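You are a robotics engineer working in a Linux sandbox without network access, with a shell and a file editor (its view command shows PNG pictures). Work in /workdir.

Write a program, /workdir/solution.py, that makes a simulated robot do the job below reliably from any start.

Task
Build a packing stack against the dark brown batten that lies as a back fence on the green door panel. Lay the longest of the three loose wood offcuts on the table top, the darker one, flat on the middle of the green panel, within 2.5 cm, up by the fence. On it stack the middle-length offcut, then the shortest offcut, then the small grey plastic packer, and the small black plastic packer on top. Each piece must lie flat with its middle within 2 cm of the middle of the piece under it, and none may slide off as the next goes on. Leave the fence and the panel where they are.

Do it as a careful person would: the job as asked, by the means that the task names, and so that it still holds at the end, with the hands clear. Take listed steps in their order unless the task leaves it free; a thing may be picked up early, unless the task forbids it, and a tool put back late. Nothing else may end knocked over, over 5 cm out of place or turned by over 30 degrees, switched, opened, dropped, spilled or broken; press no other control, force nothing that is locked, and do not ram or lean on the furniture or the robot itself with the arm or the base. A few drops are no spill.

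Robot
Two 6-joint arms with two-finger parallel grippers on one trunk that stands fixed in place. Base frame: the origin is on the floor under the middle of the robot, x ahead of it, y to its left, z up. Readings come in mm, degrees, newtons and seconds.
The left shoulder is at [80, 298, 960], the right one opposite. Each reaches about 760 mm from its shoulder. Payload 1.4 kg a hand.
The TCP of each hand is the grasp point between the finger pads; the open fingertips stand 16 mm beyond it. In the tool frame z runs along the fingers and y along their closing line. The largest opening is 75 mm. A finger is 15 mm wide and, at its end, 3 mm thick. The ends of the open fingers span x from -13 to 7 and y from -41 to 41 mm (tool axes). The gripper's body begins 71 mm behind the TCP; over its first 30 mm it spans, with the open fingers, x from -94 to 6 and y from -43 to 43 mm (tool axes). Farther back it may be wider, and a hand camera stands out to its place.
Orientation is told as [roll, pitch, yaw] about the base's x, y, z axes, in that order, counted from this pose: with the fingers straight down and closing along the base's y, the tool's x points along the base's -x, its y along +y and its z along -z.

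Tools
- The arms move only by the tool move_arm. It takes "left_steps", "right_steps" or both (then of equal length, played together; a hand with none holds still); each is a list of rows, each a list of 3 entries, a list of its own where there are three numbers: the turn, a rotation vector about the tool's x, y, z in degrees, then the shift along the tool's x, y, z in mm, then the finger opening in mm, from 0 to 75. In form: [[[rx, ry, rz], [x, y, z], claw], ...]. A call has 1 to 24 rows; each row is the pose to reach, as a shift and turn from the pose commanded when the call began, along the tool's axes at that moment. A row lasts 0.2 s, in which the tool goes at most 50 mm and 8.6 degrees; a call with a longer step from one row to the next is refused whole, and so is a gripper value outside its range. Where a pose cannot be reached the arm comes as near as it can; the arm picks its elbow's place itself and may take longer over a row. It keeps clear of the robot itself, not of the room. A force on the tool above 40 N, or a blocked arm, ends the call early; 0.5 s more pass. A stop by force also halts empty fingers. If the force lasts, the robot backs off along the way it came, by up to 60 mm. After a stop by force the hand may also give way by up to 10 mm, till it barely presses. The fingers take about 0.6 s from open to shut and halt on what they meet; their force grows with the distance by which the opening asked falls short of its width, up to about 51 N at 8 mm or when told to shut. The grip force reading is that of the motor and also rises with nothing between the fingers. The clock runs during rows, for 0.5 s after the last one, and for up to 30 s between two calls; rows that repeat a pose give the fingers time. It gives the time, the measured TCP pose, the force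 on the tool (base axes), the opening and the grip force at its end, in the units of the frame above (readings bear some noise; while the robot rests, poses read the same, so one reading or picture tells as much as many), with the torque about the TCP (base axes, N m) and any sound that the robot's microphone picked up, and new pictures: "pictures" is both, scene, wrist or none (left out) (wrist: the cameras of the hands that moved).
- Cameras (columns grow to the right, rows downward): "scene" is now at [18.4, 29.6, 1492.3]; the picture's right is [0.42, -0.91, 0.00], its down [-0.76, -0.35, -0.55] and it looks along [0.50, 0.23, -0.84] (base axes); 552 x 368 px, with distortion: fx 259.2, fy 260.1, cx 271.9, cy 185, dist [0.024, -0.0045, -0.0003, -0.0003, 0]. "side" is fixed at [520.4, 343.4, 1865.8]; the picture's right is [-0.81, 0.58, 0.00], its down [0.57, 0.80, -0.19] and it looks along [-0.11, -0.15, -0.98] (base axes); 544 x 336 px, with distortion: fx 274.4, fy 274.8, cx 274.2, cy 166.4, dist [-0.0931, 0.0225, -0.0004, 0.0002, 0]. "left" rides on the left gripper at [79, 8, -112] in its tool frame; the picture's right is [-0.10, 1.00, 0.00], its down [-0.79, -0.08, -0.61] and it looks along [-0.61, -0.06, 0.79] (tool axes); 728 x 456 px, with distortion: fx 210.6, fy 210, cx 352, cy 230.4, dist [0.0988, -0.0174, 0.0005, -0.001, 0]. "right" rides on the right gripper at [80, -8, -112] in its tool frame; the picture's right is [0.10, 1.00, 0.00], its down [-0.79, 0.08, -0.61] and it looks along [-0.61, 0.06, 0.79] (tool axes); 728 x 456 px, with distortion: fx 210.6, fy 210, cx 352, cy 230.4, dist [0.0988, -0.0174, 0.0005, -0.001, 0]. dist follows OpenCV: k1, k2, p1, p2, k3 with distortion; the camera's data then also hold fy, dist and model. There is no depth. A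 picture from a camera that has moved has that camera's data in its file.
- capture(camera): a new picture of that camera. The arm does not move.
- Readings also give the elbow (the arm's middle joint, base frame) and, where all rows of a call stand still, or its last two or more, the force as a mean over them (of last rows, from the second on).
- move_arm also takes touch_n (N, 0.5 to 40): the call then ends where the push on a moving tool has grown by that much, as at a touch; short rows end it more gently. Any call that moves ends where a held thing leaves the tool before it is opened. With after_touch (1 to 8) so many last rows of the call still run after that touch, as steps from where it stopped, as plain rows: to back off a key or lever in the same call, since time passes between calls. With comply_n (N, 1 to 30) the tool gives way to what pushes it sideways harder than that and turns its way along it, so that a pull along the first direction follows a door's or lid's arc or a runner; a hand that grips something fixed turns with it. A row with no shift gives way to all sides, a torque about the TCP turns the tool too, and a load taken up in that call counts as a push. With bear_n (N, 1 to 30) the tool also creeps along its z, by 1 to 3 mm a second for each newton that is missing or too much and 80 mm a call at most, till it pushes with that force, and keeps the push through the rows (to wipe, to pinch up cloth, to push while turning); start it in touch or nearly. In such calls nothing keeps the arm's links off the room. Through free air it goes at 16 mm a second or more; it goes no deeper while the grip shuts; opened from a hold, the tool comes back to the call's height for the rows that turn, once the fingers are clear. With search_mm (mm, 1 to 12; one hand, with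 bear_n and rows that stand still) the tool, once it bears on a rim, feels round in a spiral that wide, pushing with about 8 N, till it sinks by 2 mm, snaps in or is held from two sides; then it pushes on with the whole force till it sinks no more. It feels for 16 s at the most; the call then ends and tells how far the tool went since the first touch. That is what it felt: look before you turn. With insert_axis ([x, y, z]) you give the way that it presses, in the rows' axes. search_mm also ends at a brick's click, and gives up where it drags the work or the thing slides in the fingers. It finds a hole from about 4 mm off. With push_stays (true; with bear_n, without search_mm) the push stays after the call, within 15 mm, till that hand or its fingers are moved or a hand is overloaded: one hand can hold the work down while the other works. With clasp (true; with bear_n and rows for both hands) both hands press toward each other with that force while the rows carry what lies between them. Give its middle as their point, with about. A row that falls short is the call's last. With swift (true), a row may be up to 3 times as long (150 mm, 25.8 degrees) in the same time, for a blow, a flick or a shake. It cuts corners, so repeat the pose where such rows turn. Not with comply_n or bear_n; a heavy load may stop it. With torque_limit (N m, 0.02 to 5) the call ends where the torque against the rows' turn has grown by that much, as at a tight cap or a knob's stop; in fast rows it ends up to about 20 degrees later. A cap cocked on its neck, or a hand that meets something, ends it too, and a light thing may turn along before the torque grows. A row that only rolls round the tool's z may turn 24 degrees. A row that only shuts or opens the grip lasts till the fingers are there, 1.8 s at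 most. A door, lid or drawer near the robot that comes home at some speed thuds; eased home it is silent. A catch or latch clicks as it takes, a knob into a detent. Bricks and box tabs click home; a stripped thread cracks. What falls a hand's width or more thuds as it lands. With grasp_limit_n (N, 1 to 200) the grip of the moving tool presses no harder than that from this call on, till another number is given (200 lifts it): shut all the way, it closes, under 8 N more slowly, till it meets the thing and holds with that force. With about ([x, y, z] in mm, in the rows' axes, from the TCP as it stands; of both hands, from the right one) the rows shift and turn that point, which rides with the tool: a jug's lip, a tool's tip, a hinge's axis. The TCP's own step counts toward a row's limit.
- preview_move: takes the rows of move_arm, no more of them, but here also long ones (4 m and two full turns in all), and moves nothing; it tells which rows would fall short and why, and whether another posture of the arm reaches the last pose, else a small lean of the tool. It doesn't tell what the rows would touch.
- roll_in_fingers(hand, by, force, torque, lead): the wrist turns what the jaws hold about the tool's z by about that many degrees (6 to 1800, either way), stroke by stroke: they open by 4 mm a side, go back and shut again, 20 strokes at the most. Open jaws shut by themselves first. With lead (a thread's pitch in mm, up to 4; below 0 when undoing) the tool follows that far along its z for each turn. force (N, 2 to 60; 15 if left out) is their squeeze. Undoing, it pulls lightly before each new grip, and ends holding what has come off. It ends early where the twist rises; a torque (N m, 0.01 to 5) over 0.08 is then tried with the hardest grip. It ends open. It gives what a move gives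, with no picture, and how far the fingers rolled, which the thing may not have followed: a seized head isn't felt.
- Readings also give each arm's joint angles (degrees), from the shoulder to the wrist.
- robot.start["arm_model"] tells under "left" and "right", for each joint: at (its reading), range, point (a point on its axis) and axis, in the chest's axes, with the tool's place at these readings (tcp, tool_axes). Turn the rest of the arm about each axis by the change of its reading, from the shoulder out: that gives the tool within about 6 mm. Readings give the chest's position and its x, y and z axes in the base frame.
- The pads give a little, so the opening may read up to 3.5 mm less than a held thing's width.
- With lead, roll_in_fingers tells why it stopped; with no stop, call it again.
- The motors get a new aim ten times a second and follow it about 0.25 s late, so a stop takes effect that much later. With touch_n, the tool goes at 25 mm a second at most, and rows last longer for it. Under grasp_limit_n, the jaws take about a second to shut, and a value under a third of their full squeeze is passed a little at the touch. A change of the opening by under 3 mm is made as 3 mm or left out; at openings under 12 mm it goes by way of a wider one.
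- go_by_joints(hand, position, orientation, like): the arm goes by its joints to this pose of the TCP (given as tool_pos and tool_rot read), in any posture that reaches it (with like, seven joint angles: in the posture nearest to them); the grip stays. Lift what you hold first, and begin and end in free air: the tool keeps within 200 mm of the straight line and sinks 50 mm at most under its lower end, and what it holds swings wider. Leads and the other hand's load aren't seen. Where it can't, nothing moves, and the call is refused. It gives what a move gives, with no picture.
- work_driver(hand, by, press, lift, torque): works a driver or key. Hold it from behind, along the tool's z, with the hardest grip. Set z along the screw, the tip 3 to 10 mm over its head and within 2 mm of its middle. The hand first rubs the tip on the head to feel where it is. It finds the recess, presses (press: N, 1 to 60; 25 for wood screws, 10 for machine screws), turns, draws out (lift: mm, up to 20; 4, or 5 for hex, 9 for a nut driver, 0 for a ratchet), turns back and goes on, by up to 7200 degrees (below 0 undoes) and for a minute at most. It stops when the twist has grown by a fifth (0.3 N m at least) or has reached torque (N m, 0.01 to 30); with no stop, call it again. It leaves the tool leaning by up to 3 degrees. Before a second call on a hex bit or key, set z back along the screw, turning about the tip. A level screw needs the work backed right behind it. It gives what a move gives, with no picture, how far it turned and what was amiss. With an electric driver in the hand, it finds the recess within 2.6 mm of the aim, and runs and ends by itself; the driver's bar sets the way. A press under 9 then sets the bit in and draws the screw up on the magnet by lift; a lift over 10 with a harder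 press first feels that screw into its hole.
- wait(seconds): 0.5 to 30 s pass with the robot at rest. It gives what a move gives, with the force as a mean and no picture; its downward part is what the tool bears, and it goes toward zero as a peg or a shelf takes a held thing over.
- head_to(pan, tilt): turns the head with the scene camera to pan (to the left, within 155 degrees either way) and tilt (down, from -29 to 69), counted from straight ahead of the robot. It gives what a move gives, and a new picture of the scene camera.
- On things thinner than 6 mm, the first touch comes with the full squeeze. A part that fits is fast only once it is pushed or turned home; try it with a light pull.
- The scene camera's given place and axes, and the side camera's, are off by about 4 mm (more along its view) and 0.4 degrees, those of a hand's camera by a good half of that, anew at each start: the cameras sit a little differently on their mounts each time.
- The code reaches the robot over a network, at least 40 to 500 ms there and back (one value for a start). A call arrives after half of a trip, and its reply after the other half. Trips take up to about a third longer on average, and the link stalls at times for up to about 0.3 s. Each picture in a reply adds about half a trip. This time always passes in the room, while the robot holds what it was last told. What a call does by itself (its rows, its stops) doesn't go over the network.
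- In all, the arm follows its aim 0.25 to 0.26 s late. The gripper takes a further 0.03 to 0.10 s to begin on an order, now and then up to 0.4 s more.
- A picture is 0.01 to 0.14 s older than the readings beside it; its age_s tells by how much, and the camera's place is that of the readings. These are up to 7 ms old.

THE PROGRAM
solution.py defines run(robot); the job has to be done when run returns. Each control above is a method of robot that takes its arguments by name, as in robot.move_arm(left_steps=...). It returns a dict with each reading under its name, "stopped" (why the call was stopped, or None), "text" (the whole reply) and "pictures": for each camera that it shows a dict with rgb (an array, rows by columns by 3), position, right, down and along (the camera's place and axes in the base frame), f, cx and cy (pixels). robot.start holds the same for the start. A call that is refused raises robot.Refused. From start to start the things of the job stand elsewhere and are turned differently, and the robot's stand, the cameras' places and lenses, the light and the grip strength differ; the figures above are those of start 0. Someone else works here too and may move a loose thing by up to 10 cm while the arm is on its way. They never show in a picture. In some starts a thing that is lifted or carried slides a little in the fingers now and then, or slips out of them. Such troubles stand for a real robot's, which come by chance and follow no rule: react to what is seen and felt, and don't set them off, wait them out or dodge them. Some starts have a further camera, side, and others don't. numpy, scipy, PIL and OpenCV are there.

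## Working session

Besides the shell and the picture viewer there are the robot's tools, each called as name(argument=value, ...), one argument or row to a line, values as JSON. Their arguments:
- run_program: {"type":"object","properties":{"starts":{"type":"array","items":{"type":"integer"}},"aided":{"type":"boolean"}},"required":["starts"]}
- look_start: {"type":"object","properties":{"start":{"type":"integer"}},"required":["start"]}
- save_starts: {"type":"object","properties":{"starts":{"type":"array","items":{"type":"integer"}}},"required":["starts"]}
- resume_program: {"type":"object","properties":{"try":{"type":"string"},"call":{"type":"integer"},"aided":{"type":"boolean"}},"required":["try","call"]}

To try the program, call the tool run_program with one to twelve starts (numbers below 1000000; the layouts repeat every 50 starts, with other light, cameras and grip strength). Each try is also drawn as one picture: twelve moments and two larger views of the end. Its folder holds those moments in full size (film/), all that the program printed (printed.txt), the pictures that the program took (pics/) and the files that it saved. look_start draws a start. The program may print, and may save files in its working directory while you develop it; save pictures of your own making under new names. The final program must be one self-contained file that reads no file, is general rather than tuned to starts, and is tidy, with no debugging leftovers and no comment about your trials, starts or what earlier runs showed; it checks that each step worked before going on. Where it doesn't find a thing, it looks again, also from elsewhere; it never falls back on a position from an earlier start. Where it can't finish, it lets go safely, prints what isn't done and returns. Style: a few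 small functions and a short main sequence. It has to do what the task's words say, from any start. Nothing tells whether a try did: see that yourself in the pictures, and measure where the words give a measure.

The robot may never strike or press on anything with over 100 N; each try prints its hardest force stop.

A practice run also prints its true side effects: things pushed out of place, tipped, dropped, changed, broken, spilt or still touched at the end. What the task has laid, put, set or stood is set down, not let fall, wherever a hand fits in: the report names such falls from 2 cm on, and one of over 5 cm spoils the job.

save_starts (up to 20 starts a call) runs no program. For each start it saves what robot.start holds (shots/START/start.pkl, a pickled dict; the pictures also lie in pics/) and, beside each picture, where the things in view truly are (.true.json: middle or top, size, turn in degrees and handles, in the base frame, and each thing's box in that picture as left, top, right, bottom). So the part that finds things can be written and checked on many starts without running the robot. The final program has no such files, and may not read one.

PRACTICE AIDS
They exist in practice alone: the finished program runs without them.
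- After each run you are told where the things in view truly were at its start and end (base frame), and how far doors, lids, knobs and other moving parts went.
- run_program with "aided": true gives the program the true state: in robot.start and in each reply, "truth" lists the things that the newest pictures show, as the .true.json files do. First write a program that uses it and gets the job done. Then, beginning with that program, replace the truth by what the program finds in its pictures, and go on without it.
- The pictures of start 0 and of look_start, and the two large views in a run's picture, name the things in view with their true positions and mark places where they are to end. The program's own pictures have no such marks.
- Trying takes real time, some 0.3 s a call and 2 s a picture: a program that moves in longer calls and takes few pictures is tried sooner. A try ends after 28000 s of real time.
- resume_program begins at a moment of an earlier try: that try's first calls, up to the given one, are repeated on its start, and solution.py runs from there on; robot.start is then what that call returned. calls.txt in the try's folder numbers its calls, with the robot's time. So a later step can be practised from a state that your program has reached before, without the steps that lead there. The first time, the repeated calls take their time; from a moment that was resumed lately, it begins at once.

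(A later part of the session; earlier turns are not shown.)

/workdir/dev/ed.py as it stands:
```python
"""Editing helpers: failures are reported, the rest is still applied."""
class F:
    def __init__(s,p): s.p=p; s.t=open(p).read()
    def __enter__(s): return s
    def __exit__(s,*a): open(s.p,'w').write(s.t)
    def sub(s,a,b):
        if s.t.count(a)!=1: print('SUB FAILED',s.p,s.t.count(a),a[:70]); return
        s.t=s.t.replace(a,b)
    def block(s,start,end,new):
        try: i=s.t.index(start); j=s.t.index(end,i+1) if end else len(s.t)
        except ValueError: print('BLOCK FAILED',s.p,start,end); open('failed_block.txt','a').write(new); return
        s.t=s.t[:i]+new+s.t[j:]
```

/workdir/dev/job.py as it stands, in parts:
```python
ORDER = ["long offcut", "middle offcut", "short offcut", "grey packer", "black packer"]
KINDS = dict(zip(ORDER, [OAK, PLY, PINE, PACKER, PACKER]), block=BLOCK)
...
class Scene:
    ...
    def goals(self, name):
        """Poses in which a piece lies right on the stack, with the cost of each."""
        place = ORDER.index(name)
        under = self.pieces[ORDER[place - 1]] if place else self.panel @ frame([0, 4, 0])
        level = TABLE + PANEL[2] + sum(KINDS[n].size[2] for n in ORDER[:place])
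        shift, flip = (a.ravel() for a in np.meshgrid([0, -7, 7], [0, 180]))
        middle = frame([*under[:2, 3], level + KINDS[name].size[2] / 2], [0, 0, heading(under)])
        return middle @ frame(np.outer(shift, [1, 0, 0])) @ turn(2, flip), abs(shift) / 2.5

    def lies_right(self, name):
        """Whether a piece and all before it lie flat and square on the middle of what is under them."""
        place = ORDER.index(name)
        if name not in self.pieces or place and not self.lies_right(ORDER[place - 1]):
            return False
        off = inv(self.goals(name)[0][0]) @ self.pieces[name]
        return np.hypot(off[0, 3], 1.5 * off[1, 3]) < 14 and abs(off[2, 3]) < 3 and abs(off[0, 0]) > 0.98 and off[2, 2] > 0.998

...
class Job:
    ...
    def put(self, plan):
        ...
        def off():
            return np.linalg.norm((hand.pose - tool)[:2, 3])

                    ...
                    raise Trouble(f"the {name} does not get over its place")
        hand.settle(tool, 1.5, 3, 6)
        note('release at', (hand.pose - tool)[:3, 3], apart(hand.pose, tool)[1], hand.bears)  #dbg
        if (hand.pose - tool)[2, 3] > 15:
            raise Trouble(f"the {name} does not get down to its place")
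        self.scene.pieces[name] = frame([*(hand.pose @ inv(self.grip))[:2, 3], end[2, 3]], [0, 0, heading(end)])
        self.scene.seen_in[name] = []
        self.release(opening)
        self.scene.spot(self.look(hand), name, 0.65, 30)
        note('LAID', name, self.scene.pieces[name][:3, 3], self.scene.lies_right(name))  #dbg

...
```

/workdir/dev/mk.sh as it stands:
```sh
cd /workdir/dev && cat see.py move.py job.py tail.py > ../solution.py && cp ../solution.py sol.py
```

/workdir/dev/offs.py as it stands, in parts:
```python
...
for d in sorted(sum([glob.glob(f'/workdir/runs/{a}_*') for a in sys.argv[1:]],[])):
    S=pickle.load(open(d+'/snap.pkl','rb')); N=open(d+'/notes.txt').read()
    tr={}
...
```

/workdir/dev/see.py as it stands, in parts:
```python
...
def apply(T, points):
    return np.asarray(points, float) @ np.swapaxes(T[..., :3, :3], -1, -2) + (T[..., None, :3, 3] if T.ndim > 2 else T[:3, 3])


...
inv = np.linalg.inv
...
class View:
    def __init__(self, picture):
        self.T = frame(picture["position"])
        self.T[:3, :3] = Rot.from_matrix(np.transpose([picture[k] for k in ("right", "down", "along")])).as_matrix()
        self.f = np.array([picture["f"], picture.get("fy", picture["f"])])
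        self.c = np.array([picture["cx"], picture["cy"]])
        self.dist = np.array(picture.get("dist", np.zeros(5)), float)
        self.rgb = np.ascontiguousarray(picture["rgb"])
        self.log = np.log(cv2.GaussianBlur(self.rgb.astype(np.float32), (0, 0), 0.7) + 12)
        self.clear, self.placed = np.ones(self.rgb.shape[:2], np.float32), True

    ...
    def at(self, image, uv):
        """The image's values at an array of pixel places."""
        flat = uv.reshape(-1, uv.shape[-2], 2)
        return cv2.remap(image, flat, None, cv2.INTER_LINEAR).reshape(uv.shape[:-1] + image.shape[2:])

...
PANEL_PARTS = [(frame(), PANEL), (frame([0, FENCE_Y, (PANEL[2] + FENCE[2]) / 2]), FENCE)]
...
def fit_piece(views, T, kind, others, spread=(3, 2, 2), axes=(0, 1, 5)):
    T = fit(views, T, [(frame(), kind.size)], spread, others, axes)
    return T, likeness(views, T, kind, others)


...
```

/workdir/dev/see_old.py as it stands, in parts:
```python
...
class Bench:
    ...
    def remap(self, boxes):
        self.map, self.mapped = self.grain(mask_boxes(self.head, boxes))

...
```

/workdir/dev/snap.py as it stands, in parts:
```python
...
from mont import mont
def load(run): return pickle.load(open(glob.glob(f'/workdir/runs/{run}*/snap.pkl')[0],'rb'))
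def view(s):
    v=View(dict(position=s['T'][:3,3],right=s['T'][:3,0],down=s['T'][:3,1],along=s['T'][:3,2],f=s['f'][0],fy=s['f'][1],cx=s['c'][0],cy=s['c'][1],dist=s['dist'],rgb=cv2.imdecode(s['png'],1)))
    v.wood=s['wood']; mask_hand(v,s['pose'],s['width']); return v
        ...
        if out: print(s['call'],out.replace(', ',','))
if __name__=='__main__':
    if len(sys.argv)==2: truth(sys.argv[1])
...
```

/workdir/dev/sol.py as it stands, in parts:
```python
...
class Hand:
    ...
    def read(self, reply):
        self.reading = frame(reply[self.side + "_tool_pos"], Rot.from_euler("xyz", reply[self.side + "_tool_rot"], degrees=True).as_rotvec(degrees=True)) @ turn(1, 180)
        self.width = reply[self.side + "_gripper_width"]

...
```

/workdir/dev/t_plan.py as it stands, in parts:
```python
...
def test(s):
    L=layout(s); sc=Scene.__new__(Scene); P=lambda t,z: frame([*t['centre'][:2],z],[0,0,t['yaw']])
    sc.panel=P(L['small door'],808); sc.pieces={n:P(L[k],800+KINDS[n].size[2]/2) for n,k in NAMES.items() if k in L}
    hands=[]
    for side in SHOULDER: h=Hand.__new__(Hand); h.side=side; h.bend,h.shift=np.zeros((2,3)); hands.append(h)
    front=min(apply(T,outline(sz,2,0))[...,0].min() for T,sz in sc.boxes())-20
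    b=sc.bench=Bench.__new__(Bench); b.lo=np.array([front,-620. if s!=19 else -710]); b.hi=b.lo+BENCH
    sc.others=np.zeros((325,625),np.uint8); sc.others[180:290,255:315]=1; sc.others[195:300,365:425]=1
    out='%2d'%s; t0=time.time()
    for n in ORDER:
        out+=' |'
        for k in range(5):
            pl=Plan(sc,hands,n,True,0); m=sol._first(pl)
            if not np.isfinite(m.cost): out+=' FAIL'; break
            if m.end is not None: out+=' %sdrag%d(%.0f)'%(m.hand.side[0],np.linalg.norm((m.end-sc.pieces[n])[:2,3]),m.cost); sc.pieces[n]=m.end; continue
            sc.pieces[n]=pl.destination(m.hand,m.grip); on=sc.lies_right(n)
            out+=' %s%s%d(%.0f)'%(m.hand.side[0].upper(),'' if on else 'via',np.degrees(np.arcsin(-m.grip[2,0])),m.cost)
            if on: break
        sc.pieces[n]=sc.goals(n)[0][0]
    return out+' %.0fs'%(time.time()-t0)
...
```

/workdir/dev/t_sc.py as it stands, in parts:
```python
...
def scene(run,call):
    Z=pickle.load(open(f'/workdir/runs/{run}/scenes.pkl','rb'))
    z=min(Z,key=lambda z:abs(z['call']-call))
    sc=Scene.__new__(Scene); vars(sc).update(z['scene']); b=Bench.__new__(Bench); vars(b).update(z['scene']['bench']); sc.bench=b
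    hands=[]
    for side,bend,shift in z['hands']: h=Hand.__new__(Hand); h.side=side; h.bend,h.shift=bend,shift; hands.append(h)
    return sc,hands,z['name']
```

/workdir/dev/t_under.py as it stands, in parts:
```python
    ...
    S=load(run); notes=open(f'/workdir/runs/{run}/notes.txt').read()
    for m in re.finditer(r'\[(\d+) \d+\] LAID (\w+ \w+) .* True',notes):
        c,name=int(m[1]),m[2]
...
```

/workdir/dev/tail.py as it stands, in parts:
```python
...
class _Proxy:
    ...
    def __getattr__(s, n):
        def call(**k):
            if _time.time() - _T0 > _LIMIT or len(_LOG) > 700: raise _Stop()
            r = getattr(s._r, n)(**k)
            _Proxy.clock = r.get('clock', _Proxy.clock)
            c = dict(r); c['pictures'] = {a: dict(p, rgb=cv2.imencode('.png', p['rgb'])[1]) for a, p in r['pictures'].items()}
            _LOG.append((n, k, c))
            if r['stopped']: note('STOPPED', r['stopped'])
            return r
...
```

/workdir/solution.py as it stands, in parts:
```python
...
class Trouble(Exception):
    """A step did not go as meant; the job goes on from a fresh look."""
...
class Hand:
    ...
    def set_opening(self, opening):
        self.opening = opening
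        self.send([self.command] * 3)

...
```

View /workdir/v/a.png

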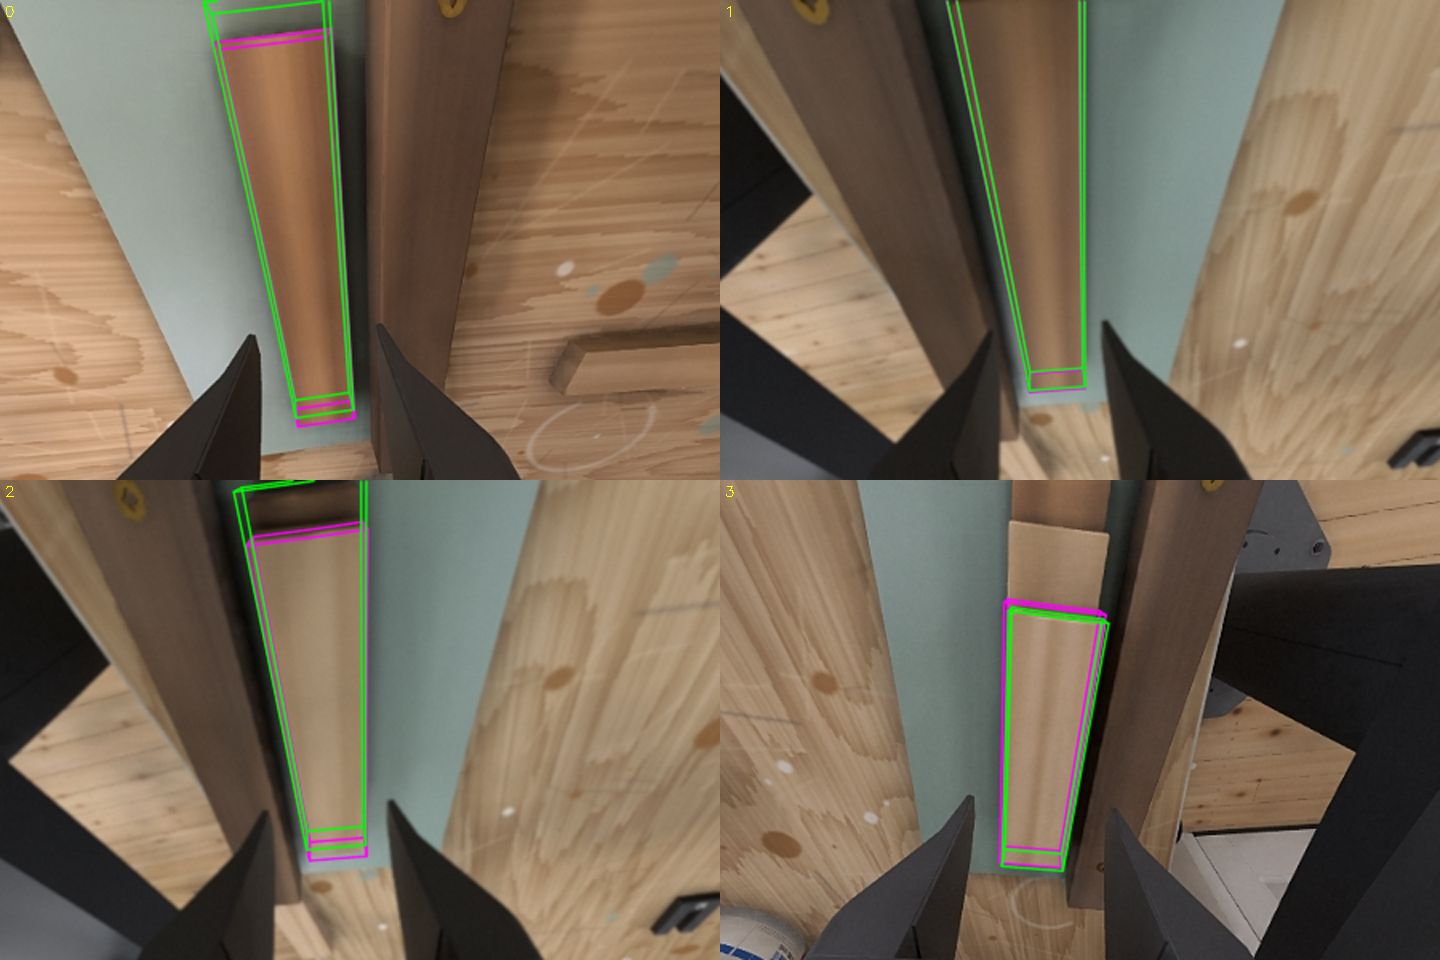

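```bash
cd /workdir/dev; export OMP_NUM_THREADS=1 OPENBLAS_NUM_THREADS=1; cat > t_laid.py <<'E'
import sys,re,glob
from snap import *
from multiprocessing import Pool
cv2.setNumThreads(1)
KEY=dict(zip(ORDER,['oak','ply','pin','pac','pac']))
def test(d):
    run=d[14:]; S=pickle.load(open(d+'/snap.pkl','rb')); N=open(d+'/notes.txt').read(); out=[]
    door=next(t for s in S for t in s['truth'] if t['name']=='small door')
    for m in re.finditer(r'\[(\d+) \d+\] LAID (\w+ \w+) .* True',N):
        c,n=int(m[1]),m[2]; s=next(s for s in S if s['call']==c); v=view(s); P=s['pieces']
        t=[t for t in s['truth'] if t['name'][:3]==KEY[n] and abs(t['centre'][2]-P[n][2,3])<3]
        if not t: continue
        true=np.array(t[0]['centre'])-door['centre']+s['panel'][:3,3]
        boxes=[(s['panel']@A,sz) for A,sz in PANEL_PARTS]+[(T,KINDS[k].size) for k,T in P.items() if k!=n]
        T,sc=fit_piece([v],P[n],KINDS[n],boxes,(5,3,2))
        out.append((run,ORDER.index(n),*apply(inv(P[n]),true)[:2],*apply(inv(T),true)[:2],sc))
    return out
if __name__=='__main__':
    with Pool(2) as Q: R=sum(Q.map(test,sorted(glob.glob('/workdir/runs/01[456]_*'))),[])
    A=np.array([r[1:] for r in R]); np.set_printoptions(precision=1,suppress=True)
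    for k in range(5):
        a=A[A[:,0]==k][:,1:5]; print(k,'prior/fit rms',np.sqrt((a*a).mean(0)),'max',abs(a).max(0))
    for r in R:
        if abs(r[4])>4.5 or abs(r[2])>5.5: print(r[0],np.array(r[1:]))
E
python3 t_laid.py; python3 - <<'E'
from ed import F
with F('see.py') as s:
    s.sub("cv2.remap(image, flat, None, cv2.INTER_LINEAR)","cv2.remap(image, flat, None, cv2.INTER_LINEAR, borderMode=cv2.BORDER_REPLICATE)")
    s.sub("self.clear, self.placed = np.ones(self.rgb.shape[:2], np.float32), True","self.clear, self.placed = np.pad(np.ones(np.subtract(self.rgb.shape[:2], 4), np.float32), 2), True")
E
sh mk.sh; python3 t_laid.py
```

```text
0 prior/fit rms [1.8 1.2 2.5 0.5] max [6.4 3.4 8.8 1. ]
1 prior/fit rms [2.7 1.3 4.5 0.6] max [12.7  3.9 21.8  1.3]
2 prior/fit rms [2.2 1.3 1.4 0.7] max [8.  2.9 5.3 1.9]
3 prior/fit rms [1.9 1.1 1.3 1.2] max [5.9 3.5 5.4 3.4]
4 prior/fit rms [1.9 1.8 2.3 0.8] max [6.2 6.  6.3 2.5]
014_start1 [1.  1.8 1.  5.1 0.6 1.5]
014_start4 [ 4.   2.7 -1.5  5.9 -0.5  1.7]
014_start9 [4.  1.6 1.1 5.  1.2 1. ]
015_start18 [ 0.   6.4  1.  -3.7  0.1  1. ]
015_start23 [ 4.   1.1  2.2 -4.6  0.9  1.4]
015_start25 [ 0.   1.4 -2.   8.8 -1.   1.3]
016_start29 [ 0.   0.1  0.5 -6.3 -0.7  1. ]
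016_start29 [ 1.  12.7  3.9 21.8  0.   1. ]
016_start31 [ 1.   4.  -0.1  4.5  0.2  1.6]
016_start31 [2.  8.  0.2 5.3 1.4 1.1]
016_start31 [3.  5.9 2.1 5.4 3.4 1.6]
016_start31 [4.  6.2 2.  6.3 2.5 1.6]
016_start58 [0.  4.4 0.7 6.4 0.5 0.9]
016_start58 [ 1.  -0.6  0.2 11.4  1.   1. ]
0 prior/fit rms [1.8 1.2 1.8 0.5] max [6.4 3.4 6.3 1. ]
1 prior/fit rms [2.7 1.3 1.7 0.6] max [12.7  3.9  6.   1.3]
2 prior/fit rms [2.2 1.3 1.4 0.7] max [8.  2.9 5.3 1.9]
3 prior/fit rms [1.9 1.1 1.3 1.2] max [5.9 3.5 5.4 3.4]
4 prior/fit rms [1.9 1.8 2.3 0.8] max [6.2 6.  6.3 2.5]
014_start1 [1.  1.8 1.  6.  0.6 1. ]
014_start4 [ 4.   2.7 -1.5  5.9 -0.5  1.7]
014_start9 [4.  1.6 1.1 5.  1.2 1. ]
015_start14 [ 1.   4.7 -0.5 -5.2 -0.5  0.6]
015_start18 [ 0.   6.4  1.  -3.7  0.2  1. ]
015_start23 [ 4.   1.1  2.2 -4.6  0.9  1.4]
016_start29 [ 1.  12.7  3.9  0.2 -0.1  1.6]
016_start31 [ 0.   1.4 -1.3 -4.8 -0.5  1.1]
016_start31 [ 1.   4.  -0.1  4.5  0.2  1.6]
016_start31 [2.  8.  0.2 5.3 1.4 1.1]
016_start31 [3.  5.9 2.1 5.4 3.4 1.6]
016_start31 [4.  6.2 2.  6.3 2.5 1.6]
016_start58 [0.  4.4 0.7 6.3 0.5 0.9]
```

```bash
cd /workdir/dev; export OMP_NUM_THREADS=1 OPENBLAS_NUM_THREADS=1; cat > slips.py <<'E'
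import sys,glob,re,pickle,numpy as np
for d in sorted(sum([glob.glob(f'/workdir/runs/{a}_*') for a in sys.argv[1:]],[])):
    N=open(d+'/notes.txt').read().split('\n')
    if not any('left the tool' in l or 'slipped' in l for l in N): continue
    st,L=pickle.load(open(d+'/log.pkl','rb'))
    for i,l in enumerate(N):
        if 'TROUBLE' in l and ('left the tool' in l or 'slipped' in l):
            c=int(l[1:].split()[0]); n,k,r=L[c-1]; s='left' if 'left_steps' in k else 'right'
            f=next((x for x in N[i:] if 'find_all' in x),'')
            print(d[14:],c,re.findall(r'row \d+',l),'of',len(k.get(s+'_steps',[])),'z',r.get(s+'_tool_pos',[0,0,0])[2],f[f.find('find_all')+9:])
E
python3 slips.py 013 014 015 016
```

```text
013_start19 30 ['row 5'] of 5 z 845.8 
013_start20 87 ['row 5'] of 5 z 861.5 middle offcut [586.5 194.8 809.5] 89.68 0.00 1.12
013_start26 127 ['row 5'] of 24 z 861.7 short offcut [ 394.2 -301.9  809.5] 84.80 0.00 1.83
013_start26 158 ['row 5'] of 5 z 851.6 short offcut [ 392.4 -301.8  809.5] 87.25 0.00 1.75
013_start6 203 ['row 10'] of 24 z 864.7 black packer [ 563.4 -272.   805. ] 118.78 0.00 1.69
014_start19 87 ['row 19'] of 24 z 907.5 long offcut [554.9 184.9 809.5] 144.67 0.00 1.34
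014_start19 156 ['row 4'] of 13 z 898.9 long offcut [579.3 129.3 809.5] 30.85 0.00 1.53
014_start2 63 ['row 5'] of 5 z 850.2 middle offcut [535.5 251.2 809.5] 90.03 0.00 1.29
014_start2 144 ['row 8'] of 24 z 868.2 short offcut [ 372.2 -359.6  809.5] 74.73 0.00 2.10
015_start14 99 ['row 18'] of 24 z 880.8 short offcut [ 344.3 -264.   809.5] 46.71 0.00 2.04
015_start22 83 ['row 12'] of 24 z 921.8 middle offcut [535.6 137.3 809.5] 94.27 0.00 1.72
016_start31 30 ['row 22'] of 24 z 914.5 long offcut [449.6 204.4 809.5] 26.14 0.00 1.38
016_start31 134 ['row 5'] of 5 z 853.2 short offcut [ 285.4 -216.5  809.5] 89.07 0.00 1.90
016_start31 169 ['row 17'] of 24 z 870.8 short offcut [ 308.6 -187.1  809.5] 165.23 0.00 1.72
```

```bash
cd /workdir/dev; python3 - <<'E'
from ed import F
with F('job.py') as s:
    s.sub("np.meshgrid([0, -7, 7], [0, 180])","np.meshgrid([0, -6, 6], [0, 180])")
    s.sub("abs(shift) / 2.5","abs(shift) / 1.5")
    s.sub("1.5 * off[1, 3]) < 14","1.5 * off[1, 3]) < 13")
    s.sub("name, 0.65, 30)","name, 0.55, 30)")
E
cat > drop.py <<'E'

_LIMIT = 4200
_DROPPED, _travel, _R = set(), Job.travel, np.random.default_rng(int(_time.time() * 1000) % 10**9)
def _drop_travel(job, hand, target, mm=30):
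    if job.holder is not hand or job.load in _DROPPED or np.linalg.norm((target - job.scene.panel)[:2, 3]) > 70:
        return _travel(job, hand, target, mm)
    _DROPPED.add(job.load)
    send, gap = hand.send, _R.uniform(35, 150)
    def cut(commands, mm):
        far = np.linalg.norm((commands - commands[-1])[:, :2, 3], axis=1)
        send(commands[:max((far > gap).sum(), 1) + 1], mm)
    hand.send = cut
    try: _travel(job, hand, target, mm)
    finally: del hand.send
    hand.set_opening(60); hand.set_opening(0)
    raise Trouble("test drop, slipped")
Job.travel = _drop_travel
E
sed -i 's/len(_LOG) > 700/len(_LOG) > 900/' tail.py; sh mk.sh; cat drop.py >> ../solution.py
```

```text
(no output)
```

run_program(
  starts=[51,52,53,55,57,59,64,73],
  aided=true,
)

```text
start 51: the program ran to its end; ended at 942 s after 275 calls; force stops 0; side effects: offcut tipped; picture: runs/017_start51/film.png
truly, at the start (base frame, mm): oak offcut middle [290.0, 153.0, 809.0], turned -90.0 degrees; small door middle [440.0, -118.0, 808.0], turned -90.0 degrees; plywood offcut middle [486.0, 233.0, 809.0], turned -90.0 degrees; pine offcut middle [345.0, -357.0, 809.0], turned -90.0 degrees; packer middle [573.0, -410.0, 805.0], turned -90.0 degrees; packer middle [587.0, -245.0, 805.0], turned -90.0 degrees; old batten middle [501.0, -118.0, 833.0], turned -90.0 degrees; sanding block middle [350.0, -578.0, 815.0], turned -160.0 degrees; pot of worktop oil middle [650.0, -50.0, 833.0], turned -90.0 degrees
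truly, at the end (base frame, mm): oak offcut middle [445.0, -116.0, 825.0], turned -90.0 degrees; small door middle [440.0, -118.0, 808.0], turned -90.0 degrees; plywood offcut middle [336.0, -17.0, 821.0], turned -90.0 degrees; pine offcut middle [345.0, -357.0, 809.0], turned -90.0 degrees; packer middle [573.0, -410.0, 805.0], turned -90.0 degrees; packer middle [587.0, -245.0, 805.0], turned -90.0 degrees
truly, parts that move: first old screw head turns from 0 (shut) to 360 (open) degrees: -0 at the start, -0 to -0 on the way, -0 at the end; second old screw head turns from 0 (shut) to 360 (open) degrees: -0 at the start, -0 to -0 on the way, -0 at the end
test drop, slipped
test drop, slipped
the middle offcut is not where it should be
the middle offcut is not where it should be
the middle offcut is not where it should be
the middle offcut is not where it should be
the fingers missed the middle offcut
the middle offcut is not where it should be
the middle offcut is not where it should be
the middle offcut is nowhere in sight
Not done: the middle offcut and what goes on it.

start 52: the program ran to its end; ended at 634 s after 151 calls; force stops 0; side effects: oak offcut was let fall 3 cm into its place; picture: runs/017_start52/film.png
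truly, at the start (base frame, mm): oak offcut middle [465.0, 282.0, 809.0], turned -90.0 degrees; small door middle [375.0, -93.0, 808.0], turned 2.0 degrees; plywood offcut middle [531.0, 255.0, 809.0], turned -90.0 degrees; pine offcut middle [308.0, -324.0, 809.0], turned -90.0 degrees; packer middle [405.0, -380.0, 805.0], turned -90.0 degrees; packer middle [663.0, -319.0, 805.0], turned -90.0 degrees; first old screw head middle [273.0, -36.0, 851.0], turned to -0.0 degrees (shut 0.0, open 360.0); old batten middle [373.0, -32.0, 833.0], turned 2.0 degrees; second old screw head middle [473.0, -29.0, 851.0], turned to -0.0 degrees (shut 0.0, open 360.0); sanding block middle [350.0, -562.0, 815.0], turned -160.0 degrees; pot of worktop oil middle [650.0, -50.0, 833.0], turned -90.0 degrees
truly, at the end (base frame, mm): oak offcut middle [424.0, -12.0, 860.0], turned -159.0 degrees; small door middle [375.0, -93.0, 808.0], turned 2.0 degrees; plywood offcut middle [531.0, 255.0, 809.0], turned -90.0 degrees; pine offcut middle [308.0, -324.0, 809.0], turned -90.0 degrees; packer middle [405.0, -380.0, 805.0], turned -90.0 degrees; packer middle [663.0, -319.0, 805.0], turned -90.0 degrees
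truly, parts that move: first old screw head turns from 0 (shut) to 360 (open) degrees: -0 at the start, -0 to -0 on the way, 0 at the end; second old screw head turns from 0 (shut) to 360 (open) degrees: -0 at the start, -0 to -0 on the way, 0 at the end
test drop, slipped
the long offcut is not where it should be
the long offcut is nowhere in sight
the long offcut is nowhere in sight
the long offcut is nowhere in sight
the long offcut is nowhere in sight
the long offcut is nowhere in sight
the long offcut is nowhere in sight
the long offcut is nowhere in sight
Not done: the long offcut and what goes on it.

start 53: the program ran to its end; ended at 916 s after 374 calls; force stops 0; side effects: offcut tipped; offcut tipped; picture: runs/017_start53/film.png
truly, at the start (base frame, mm): oak offcut middle [395.0, 339.0, 809.0], turned -90.0 degrees; small door middle [464.0, 64.0, 808.0], turned 2.0 degrees; plywood offcut middle [463.0, 320.0, 809.0], turned -90.0 degrees; pine offcut middle [428.0, -319.0, 809.0], turned -90.0 degrees; packer middle [502.0, -188.0, 805.0], turned -90.0 degrees; packer middle [556.0, -296.0, 805.0], turned -90.0 degrees; first old screw head middle [362.0, 121.0, 851.0], turned to -0.0 degrees (shut 0.0, open 360.0); old batten middle [462.0, 125.0, 833.0], turned 2.0 degrees; sanding block middle [404.0, -460.0, 815.0], turned -160.0 degrees
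truly, at the end (base frame, mm): oak offcut middle [464.0, 69.0, 825.0], turned -177.0 degrees; small door middle [464.0, 64.0, 808.0], turned 2.0 degrees; plywood offcut middle [463.0, 68.0, 844.0], turned -178.0 degrees; pine offcut middle [464.0, 71.0, 863.0], turned -178.0 degrees; packer middle [463.0, 72.0, 878.0], turned -178.0 degrees; packer middle [462.0, 69.0, 888.0], turned 1.0 degrees
truly, parts that move: first old screw head turns from 0 (shut) to 360 (open) degrees: -0 at the start, -0 to -0 on the way, -0 at the end; second old screw head turns from 0 (shut) to 360 (open) degrees: -0 at the start, -0.3 to -0 on the way, -0.3 at the end
test drop, slipped
test drop, slipped
test drop, slipped
test drop, slipped
test drop, slipped
The stack is built.

start 55: the program ran to its end; ended at 670 s after 256 calls; force stops 0; side effects: offcut tipped; picture: runs/017_start55/film.png
truly, at the start (base frame, mm): oak offcut middle [365.0, 178.0, 809.0], turned -90.0 degrees; small door middle [406.0, -99.0, 808.0], turned -161.0 degrees; plywood offcut middle [567.0, 214.0, 809.0], turned -90.0 degrees; pine offcut middle [436.0, -382.0, 809.0], turned -90.0 degrees; packer middle [543.0, -347.0, 805.0], turned -90.0 degrees; packer middle [646.0, -260.0, 805.0], turned -90.0 degrees; second old screw head middle [331.0, -189.0, 851.0], turned to 0.0 degrees (shut 0.0, open 360.0); old batten middle [426.0, -157.0, 833.0], turned -161.0 degrees; sanding block middle [400.0, -539.0, 815.0], turned -160.0 degrees
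truly, at the end (base frame, mm): oak offcut middle [407.0, -105.0, 825.0], turned 19.0 degrees; small door middle [406.0, -99.0, 808.0], turned -161.0 degrees; plywood offcut middle [407.0, -108.0, 844.0], turned 19.0 degrees; pine offcut middle [406.0, -109.0, 863.0], turned -160.0 degrees; packer middle [443.0, -146.0, 869.0], turned -152.0 degrees; packer middle [646.0, -260.0, 805.0], turned -90.0 degrees
truly, parts that move: second old screw head turns from 0 (shut) to 360 (open) degrees: 0 at the start, 0 to 0 on the way, -0 at the end; first old screw head turns from 0 (shut) to 360 (open) degrees: 0 at the start, 0 to 0 on the way, -0 at the end
test drop, slipped
test drop, slipped
test drop, slipped
test drop, slipped
no way to reach the grey packer
no way to reach the grey packer
no way to reach the grey packer
no way to reach the grey packer
no way to reach the grey packer
no way to reach the grey packer
no way to reach the grey packer
no way to reach the grey packer
Not done: the grey packer and what goes on it.

start 57: the program ran to its end; ended at 1071 s after 357 calls; force stops 0; side effects: offcut tipped; offcut tipped; packer was dropped, not set down; picture: runs/017_start57/film.png
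truly, at the start (base frame, mm): oak offcut middle [375.0, 252.0, 809.0], turned -90.0 degrees; small door middle [439.0, -76.0, 808.0], turned 60.0 degrees; plywood offcut middle [561.0, 214.0, 809.0], turned -90.0 degrees; pine offcut middle [344.0, -406.0, 809.0], turned -90.0 degrees; packer middle [404.0, -346.0, 805.0], turned -90.0 degrees; packer middle [612.0, -472.0, 805.0], turned -90.0 degrees; first old screw head middle [336.0, -132.0, 851.0], turned to 0.0 degrees (shut 0.0, open 360.0); old batten middle [386.0, -46.0, 833.0], turned 60.0 degrees; sanding block middle [400.0, -542.0, 815.0], turned -160.0 degrees; second old screw head middle [436.0, 41.0, 851.0], turned to 0.0 degrees (shut 0.0, open 360.0)
truly, at the end (base frame, mm): oak offcut middle [437.0, -78.0, 825.0], turned -120.0 degrees; small door middle [439.0, -76.0, 808.0], turned 60.0 degrees; plywood offcut middle [435.0, -78.0, 844.0], turned -120.0 degrees; pine offcut middle [434.0, -79.0, 863.0], turned 60.0 degrees; packer middle [453.0, -143.0, 821.0], turned -124.0 degrees; packer middle [612.0, -472.0, 805.0], turned -90.0 degrees
truly, parts that move: first old screw head turns from 0 (shut) to 360 (open) degrees: 0 at the start, 0 to 0 on the way, 0 at the end; second old screw head turns from 0 (shut) to 360 (open) degrees: 0 at the start, 0 to 0 on the way, 0 at the end
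test drop, slipped
test drop, slipped
the middle offcut is not where it should be
the fingers do not get down beside the middle offcut
the middle offcut is not where it should be
the middle offcut is not where it should be
test drop, slipped
test drop, slipped
no way to reach the grey packer
no way to reach the grey packer
no way to reach the grey packer
no way to reach the grey packer
no way to reach the grey packer
no way to reach the grey packer
no way to reach the grey packer
no way to reach the grey packer
Not done: the grey packer and what goes on it.

start 59: the program ran to its end; ended at 913 s after 236 calls; force stops 0; side effects: none; picture: runs/017_start59/film.png
truly, at the start (base frame, mm): oak offcut middle [395.0, 402.0, 809.0], turned -90.0 degrees; small door middle [447.0, 46.0, 808.0], turned -106.0 degrees; plywood offcut middle [520.0, 418.0, 809.0], turned -90.0 degrees; pine offcut middle [405.0, -230.0, 809.0], turned -90.0 degrees; packer middle [537.0, -353.0, 805.0], turned -90.0 degrees; packer middle [554.0, -178.0, 805.0], turned -90.0 degrees; old batten middle [506.0, 29.0, 833.0], turned -106.0 degrees; sanding block middle [400.0, -422.0, 815.0], turned -160.0 degrees
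truly, at the end (base frame, mm): oak offcut middle [452.0, 45.0, 825.0], turned -106.0 degrees; small door middle [447.0, 46.0, 808.0], turned -106.0 degrees; plywood offcut middle [474.0, 93.0, 844.0], turned -103.0 degrees; pine offcut middle [405.0, -230.0, 809.0], turned -90.0 degrees; packer middle [537.0, -353.0, 805.0], turned -90.0 degrees; packer middle [554.0, -178.0, 805.0], turned -90.0 degrees; sanding block middle [400.0, -422.0, 815.0], turned -160.0 degrees
truly, parts that move: first old screw head turns from 0 (shut) to 360 (open) degrees: 0 at the start, 0 to 0 on the way, -0 at the end; second old screw head turns from 0 (shut) to 360 (open) degrees: 0 at the start, 0 to 0 on the way, -0 at the end
the long offcut is not where it should be
test drop, slipped
test drop, slipped
the long offcut is nowhere in sight
the long offcut is nowhere in sight
the long offcut is nowhere in sight
the long offcut is nowhere in sight
the long offcut is nowhere in sight
the long offcut is nowhere in sight
the long offcut is nowhere in sight
the long offcut is nowhere in sight
Not done: the long offcut and what goes on it.

start 64: the program ran to its end; ended at 753 s after 220 calls; force stops 0; side effects: offcut tipped; offcut was dropped, not set down; picture: runs/017_start64/film.png
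truly, at the start (base frame, mm): oak offcut middle [286.0, 215.0, 809.0], turned -90.0 degrees; small door middle [362.0, -105.0, 808.0], turned -17.0 degrees; plywood offcut middle [382.0, 284.0, 809.0], turned -90.0 degrees; pine offcut middle [324.0, -355.0, 809.0], turned -90.0 degrees; packer middle [444.0, -396.0, 805.0], turned -90.0 degrees; packer middle [605.0, -241.0, 805.0], turned -90.0 degrees; first old screw head middle [284.0, -18.0, 851.0], turned to -0.0 degrees (shut 0.0, open 360.0); old batten middle [380.0, -47.0, 833.0], turned -17.0 degrees; sanding block middle [307.0, -510.0, 815.0], turned -160.0 degrees; pot of worktop oil middle [650.0, -50.0, 833.0], turned -90.0 degrees
truly, at the end (base frame, mm): oak offcut middle [364.0, -104.0, 825.0], turned 163.0 degrees; small door middle [362.0, -105.0, 808.0], turned -17.0 degrees; plywood offcut middle [377.0, -96.0, 844.0], turned 161.0 degrees; pine offcut middle [324.0, -355.0, 809.0], turned -90.0 degrees; packer middle [444.0, -396.0, 805.0], turned -90.0 degrees; packer middle [605.0, -241.0, 805.0], turned -90.0 degrees
truly, parts that move: first old screw head turns from 0 (shut) to 360 (open) degrees: -0 at the start, -0 to -0 on the way, 0 at the end; second old screw head turns from 0 (shut) to 360 (open) degrees: -0 at the start, -0 to -0 on the way, 0 at the end
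test drop, slipped
test drop, slipped
the middle offcut is not where it should be
the long offcut is nowhere in sight
the long offcut is nowhere in sight
the long offcut is nowhere in sight
the long offcut is nowhere in sight
the long offcut is nowhere in sight
the long offcut is nowhere in sight
the long offcut is nowhere in sight
Not done: the long offcut and what goes on it.

start 73: the program ran to its end; ended at 506 s after 186 calls; force stops 0; side effects: offcut tipped; picture: runs/017_start73/film.png
truly, at the start (base frame, mm): oak offcut middle [345.0, 168.0, 809.0], turned -90.0 degrees; small door middle [441.0, -127.0, 808.0], turned -40.0 degrees; plywood offcut middle [560.0, 172.0, 809.0], turned -90.0 degrees; pine offcut middle [298.0, -374.0, 809.0], turned -90.0 degrees; packer middle [548.0, -359.0, 805.0], turned -90.0 degrees; packer middle [506.0, -476.0, 805.0], turned -90.0 degrees; first old screw head middle [404.0, -16.0, 851.0], turned to -0.0 degrees (shut 0.0, open 360.0); old batten middle [480.0, -80.0, 833.0], turned -40.0 degrees; sanding block middle [400.0, -574.0, 815.0], turned -160.0 degrees
truly, at the end (base frame, mm): oak offcut middle [448.0, -116.0, 825.0], turned 138.0 degrees; small door middle [441.0, -127.0, 808.0], turned -40.0 degrees; plywood offcut middle [443.0, -110.0, 856.0], turned -48.0 degrees; pine offcut middle [298.0, -374.0, 809.0], turned -90.0 degrees; packer middle [548.0, -359.0, 805.0], turned -90.0 degrees; packer middle [506.0, -476.0, 805.0], turned -90.0 degrees
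truly, parts that move: first old screw head turns from 0 (shut) to 360 (open) degrees: -0 at the start, -0 to -0 on the way, -0 at the end; second old screw head turns from 0 (shut) to 360 (open) degrees: -0 at the start, -0 to -0 on the way, -0 at the end
test drop, slipped
test drop, slipped
the middle offcut is not where it should be
the fingers missed the middle offcut
no way to reach the long offcut
no way to reach the long offcut
no way to reach the long offcut
no way to reach the long offcut
no way to reach the long offcut
no way to reach the long offcut
no way to reach the long offcut
no way to reach the long offcut
Not done: the long offcut and what goes on it.
```

```bash
cd /workdir/dev; sh mk.sh; grep -c "test drop" ../solution.py; export OMP_NUM_THREADS=1 OPENBLAS_NUM_THREADS=1; cat > landed.py <<'E'
import sys,glob,re,pickle,numpy as np
KEY={'long':'oak','middle':'ply','short':'pin','grey':'pac','black':'pac'}
for d in sorted(sum([glob.glob(f'/workdir/runs/{a}_*') for a in sys.argv[1:]],[])):
    N=open(d+'/notes.txt').read().split('\n'); S=pickle.load(open(d+'/snap.pkl','rb'))
    door=next(t for s in S for t in s['truth'] if t['name']=='small door'); a=np.radians(door['yaw']); R=np.array([[np.cos(a),np.sin(a)],[-np.sin(a),np.cos(a)]])
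    for i,l in enumerate(N):
        if 'TROUBLE' in l and ('left the tool' in l or 'slipped' in l):
            name=next(x for x in N[i::-1] if '] moves' in x).split()[3]
            c=int(next(x for x in N[i:] if '] panel' in x)[1:].split()[0]); c0=int(l[1:].split()[0])
            ts=[t for s in S if c0<s['call']<=c for t in s['truth'] if t['name'][:3]==KEY[name]]
            old=[t['centre'] for s in S if s['call']<=c0 for t in s['truth']]
            t=next((t for t in ts if t['centre'] not in old),None)
            f=next((x for x in N[i:] if 'find_all '+name in x),'')
            print(d[14:],c,name,t and ([int(v) for v in R@(np.subtract(t['centre'],door['centre'])[:2])],int(t['centre'][2]),'yaw',int((t['yaw']-door['yaw']+90)%180-90),'tilt',int(t['tilt']),[int(v) for v in t['centre'][:2]]),'|',f[f.find('[',3):])
E
python3 landed.py 017
```

```text
0
017_start51 51 long ([-118, -31], 825, 'yaw', 6, 'tilt', 0, [408, 0]) | [404.3  -3.9 825.5] 96.71 0.00 1.30
017_start51 119 middle ([-101, -113], 821, 'yaw', 1, 'tilt', 90, [327, -17]) | [355.5 533.4 809.5] 92.00 0.00 0.86
017_start52 52 long ([51, 79], 860, 'yaw', 19, 'tilt', 0, [424, -12]) | [199.6  78.3 809.5] 89.77 0.00 0.84
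017_start53 52 long ([21, -28], 825, 'yaw', -4, 'tilt', 180, [486, 36]) | [480.2  35.5 825.5] -1.60 0.00 1.29
017_start53 128 middle ([9, 51], 861, 'yaw', 17, 'tilt', 0, [472, 116]) | [466.3 116.5 860.5] 19.03 0.00 1.49
017_start53 199 short ([13, -70], 825, 'yaw', 8, 'tilt', 180, [480, -6]) | [474.4  -6.2 825.5] 9.44 0.00 1.34
017_start53 266 grey ([17, -72], 821, 'yaw', 30, 'tilt', 0, [484, -8]) | [477.7  -8.4 821. ] 32.04 0.00 1.44
017_start53 333 black ([23, -50], 821, 'yaw', 24, 'tilt', 180, [489, 14]) | [482.8  13.9 821. ] 25.88 0.00 1.46
017_start55 52 long ([-28, -72], 825, 'yaw', -35, 'tilt', 0, [409, -21]) | [411.7 -11.1 825.5] 163.52 0.00 1.28
017_start55 122 middle ([-31, -61], 825, 'yaw', 12, 'tilt', 0, [416, -30]) | [418.5 -19.8 825.5] 31.49 0.00 1.67
017_start55 189 short None | [ 481.7 -232.   809.5] 24.89 0.00 1.65
017_start55 256 grey ([-19, 56], 869, 'yaw', 9, 'tilt', 90, [443, -146]) | [ 636.5 -240.6  815. ] 91.19 0.00 1.57
017_start57 55 long ([123, -27], 825, 'yaw', -10, 'tilt', 180, [525, 17]) | [523.7  16.1 825.5] 49.30 0.00 1.11
017_start57 126 middle ([135, -7], 833, 'yaw', 28, 'tilt', 17, [513, 38]) | [388.4 581.9 809.5] 88.54 0.00 0.95
017_start57 292 short ([-43, -72], 825, 'yaw', -21, 'tilt', 180, [480, -150]) | [ 475.9 -151.3  825.5] 38.02 0.00 1.95
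017_start57 357 grey ([-51, -45], 821, 'yaw', -4, 'tilt', 0, [453, -143]) | [ 449.5 -144.2  821. ] 54.98 0.00 1.63
017_start59 75 long ([-50, 4], 825, 'yaw', 6, 'tilt', 0, [465, 93]) | [473.   95.6 825.5] 79.82 0.00 1.73
017_start59 145 middle ([-52, 12], 844, 'yaw', 3, 'tilt', 0, [474, 93]) | [483.3  94.3 825.5] 76.70 0.00 1.04
017_start64 52 long ([-8, 167], 809, 'yaw', -18, 'tilt', 180, [403, 58]) | [408.7  56.4 809.5] 144.53 0.00 1.13
017_start64 120 middle ([11, 12], 844, 'yaw', -2, 'tilt', 0, [377, -96]) | [197.9 -61.4 830.8] 90.65 38.18 1.12
017_start73 60 long ([-102, 111], 848, 'yaw', 61, 'tilt', 24, [434, 24]) | [436.6  29.8 847.4] 21.81 21.52 0.93
017_start73 132 middle ([-8, 12], 856, 'yaw', -9, 'tilt', 90, [442, -112]) | [379.7 531.9 809.5] 89.04 0.00 0.90
```

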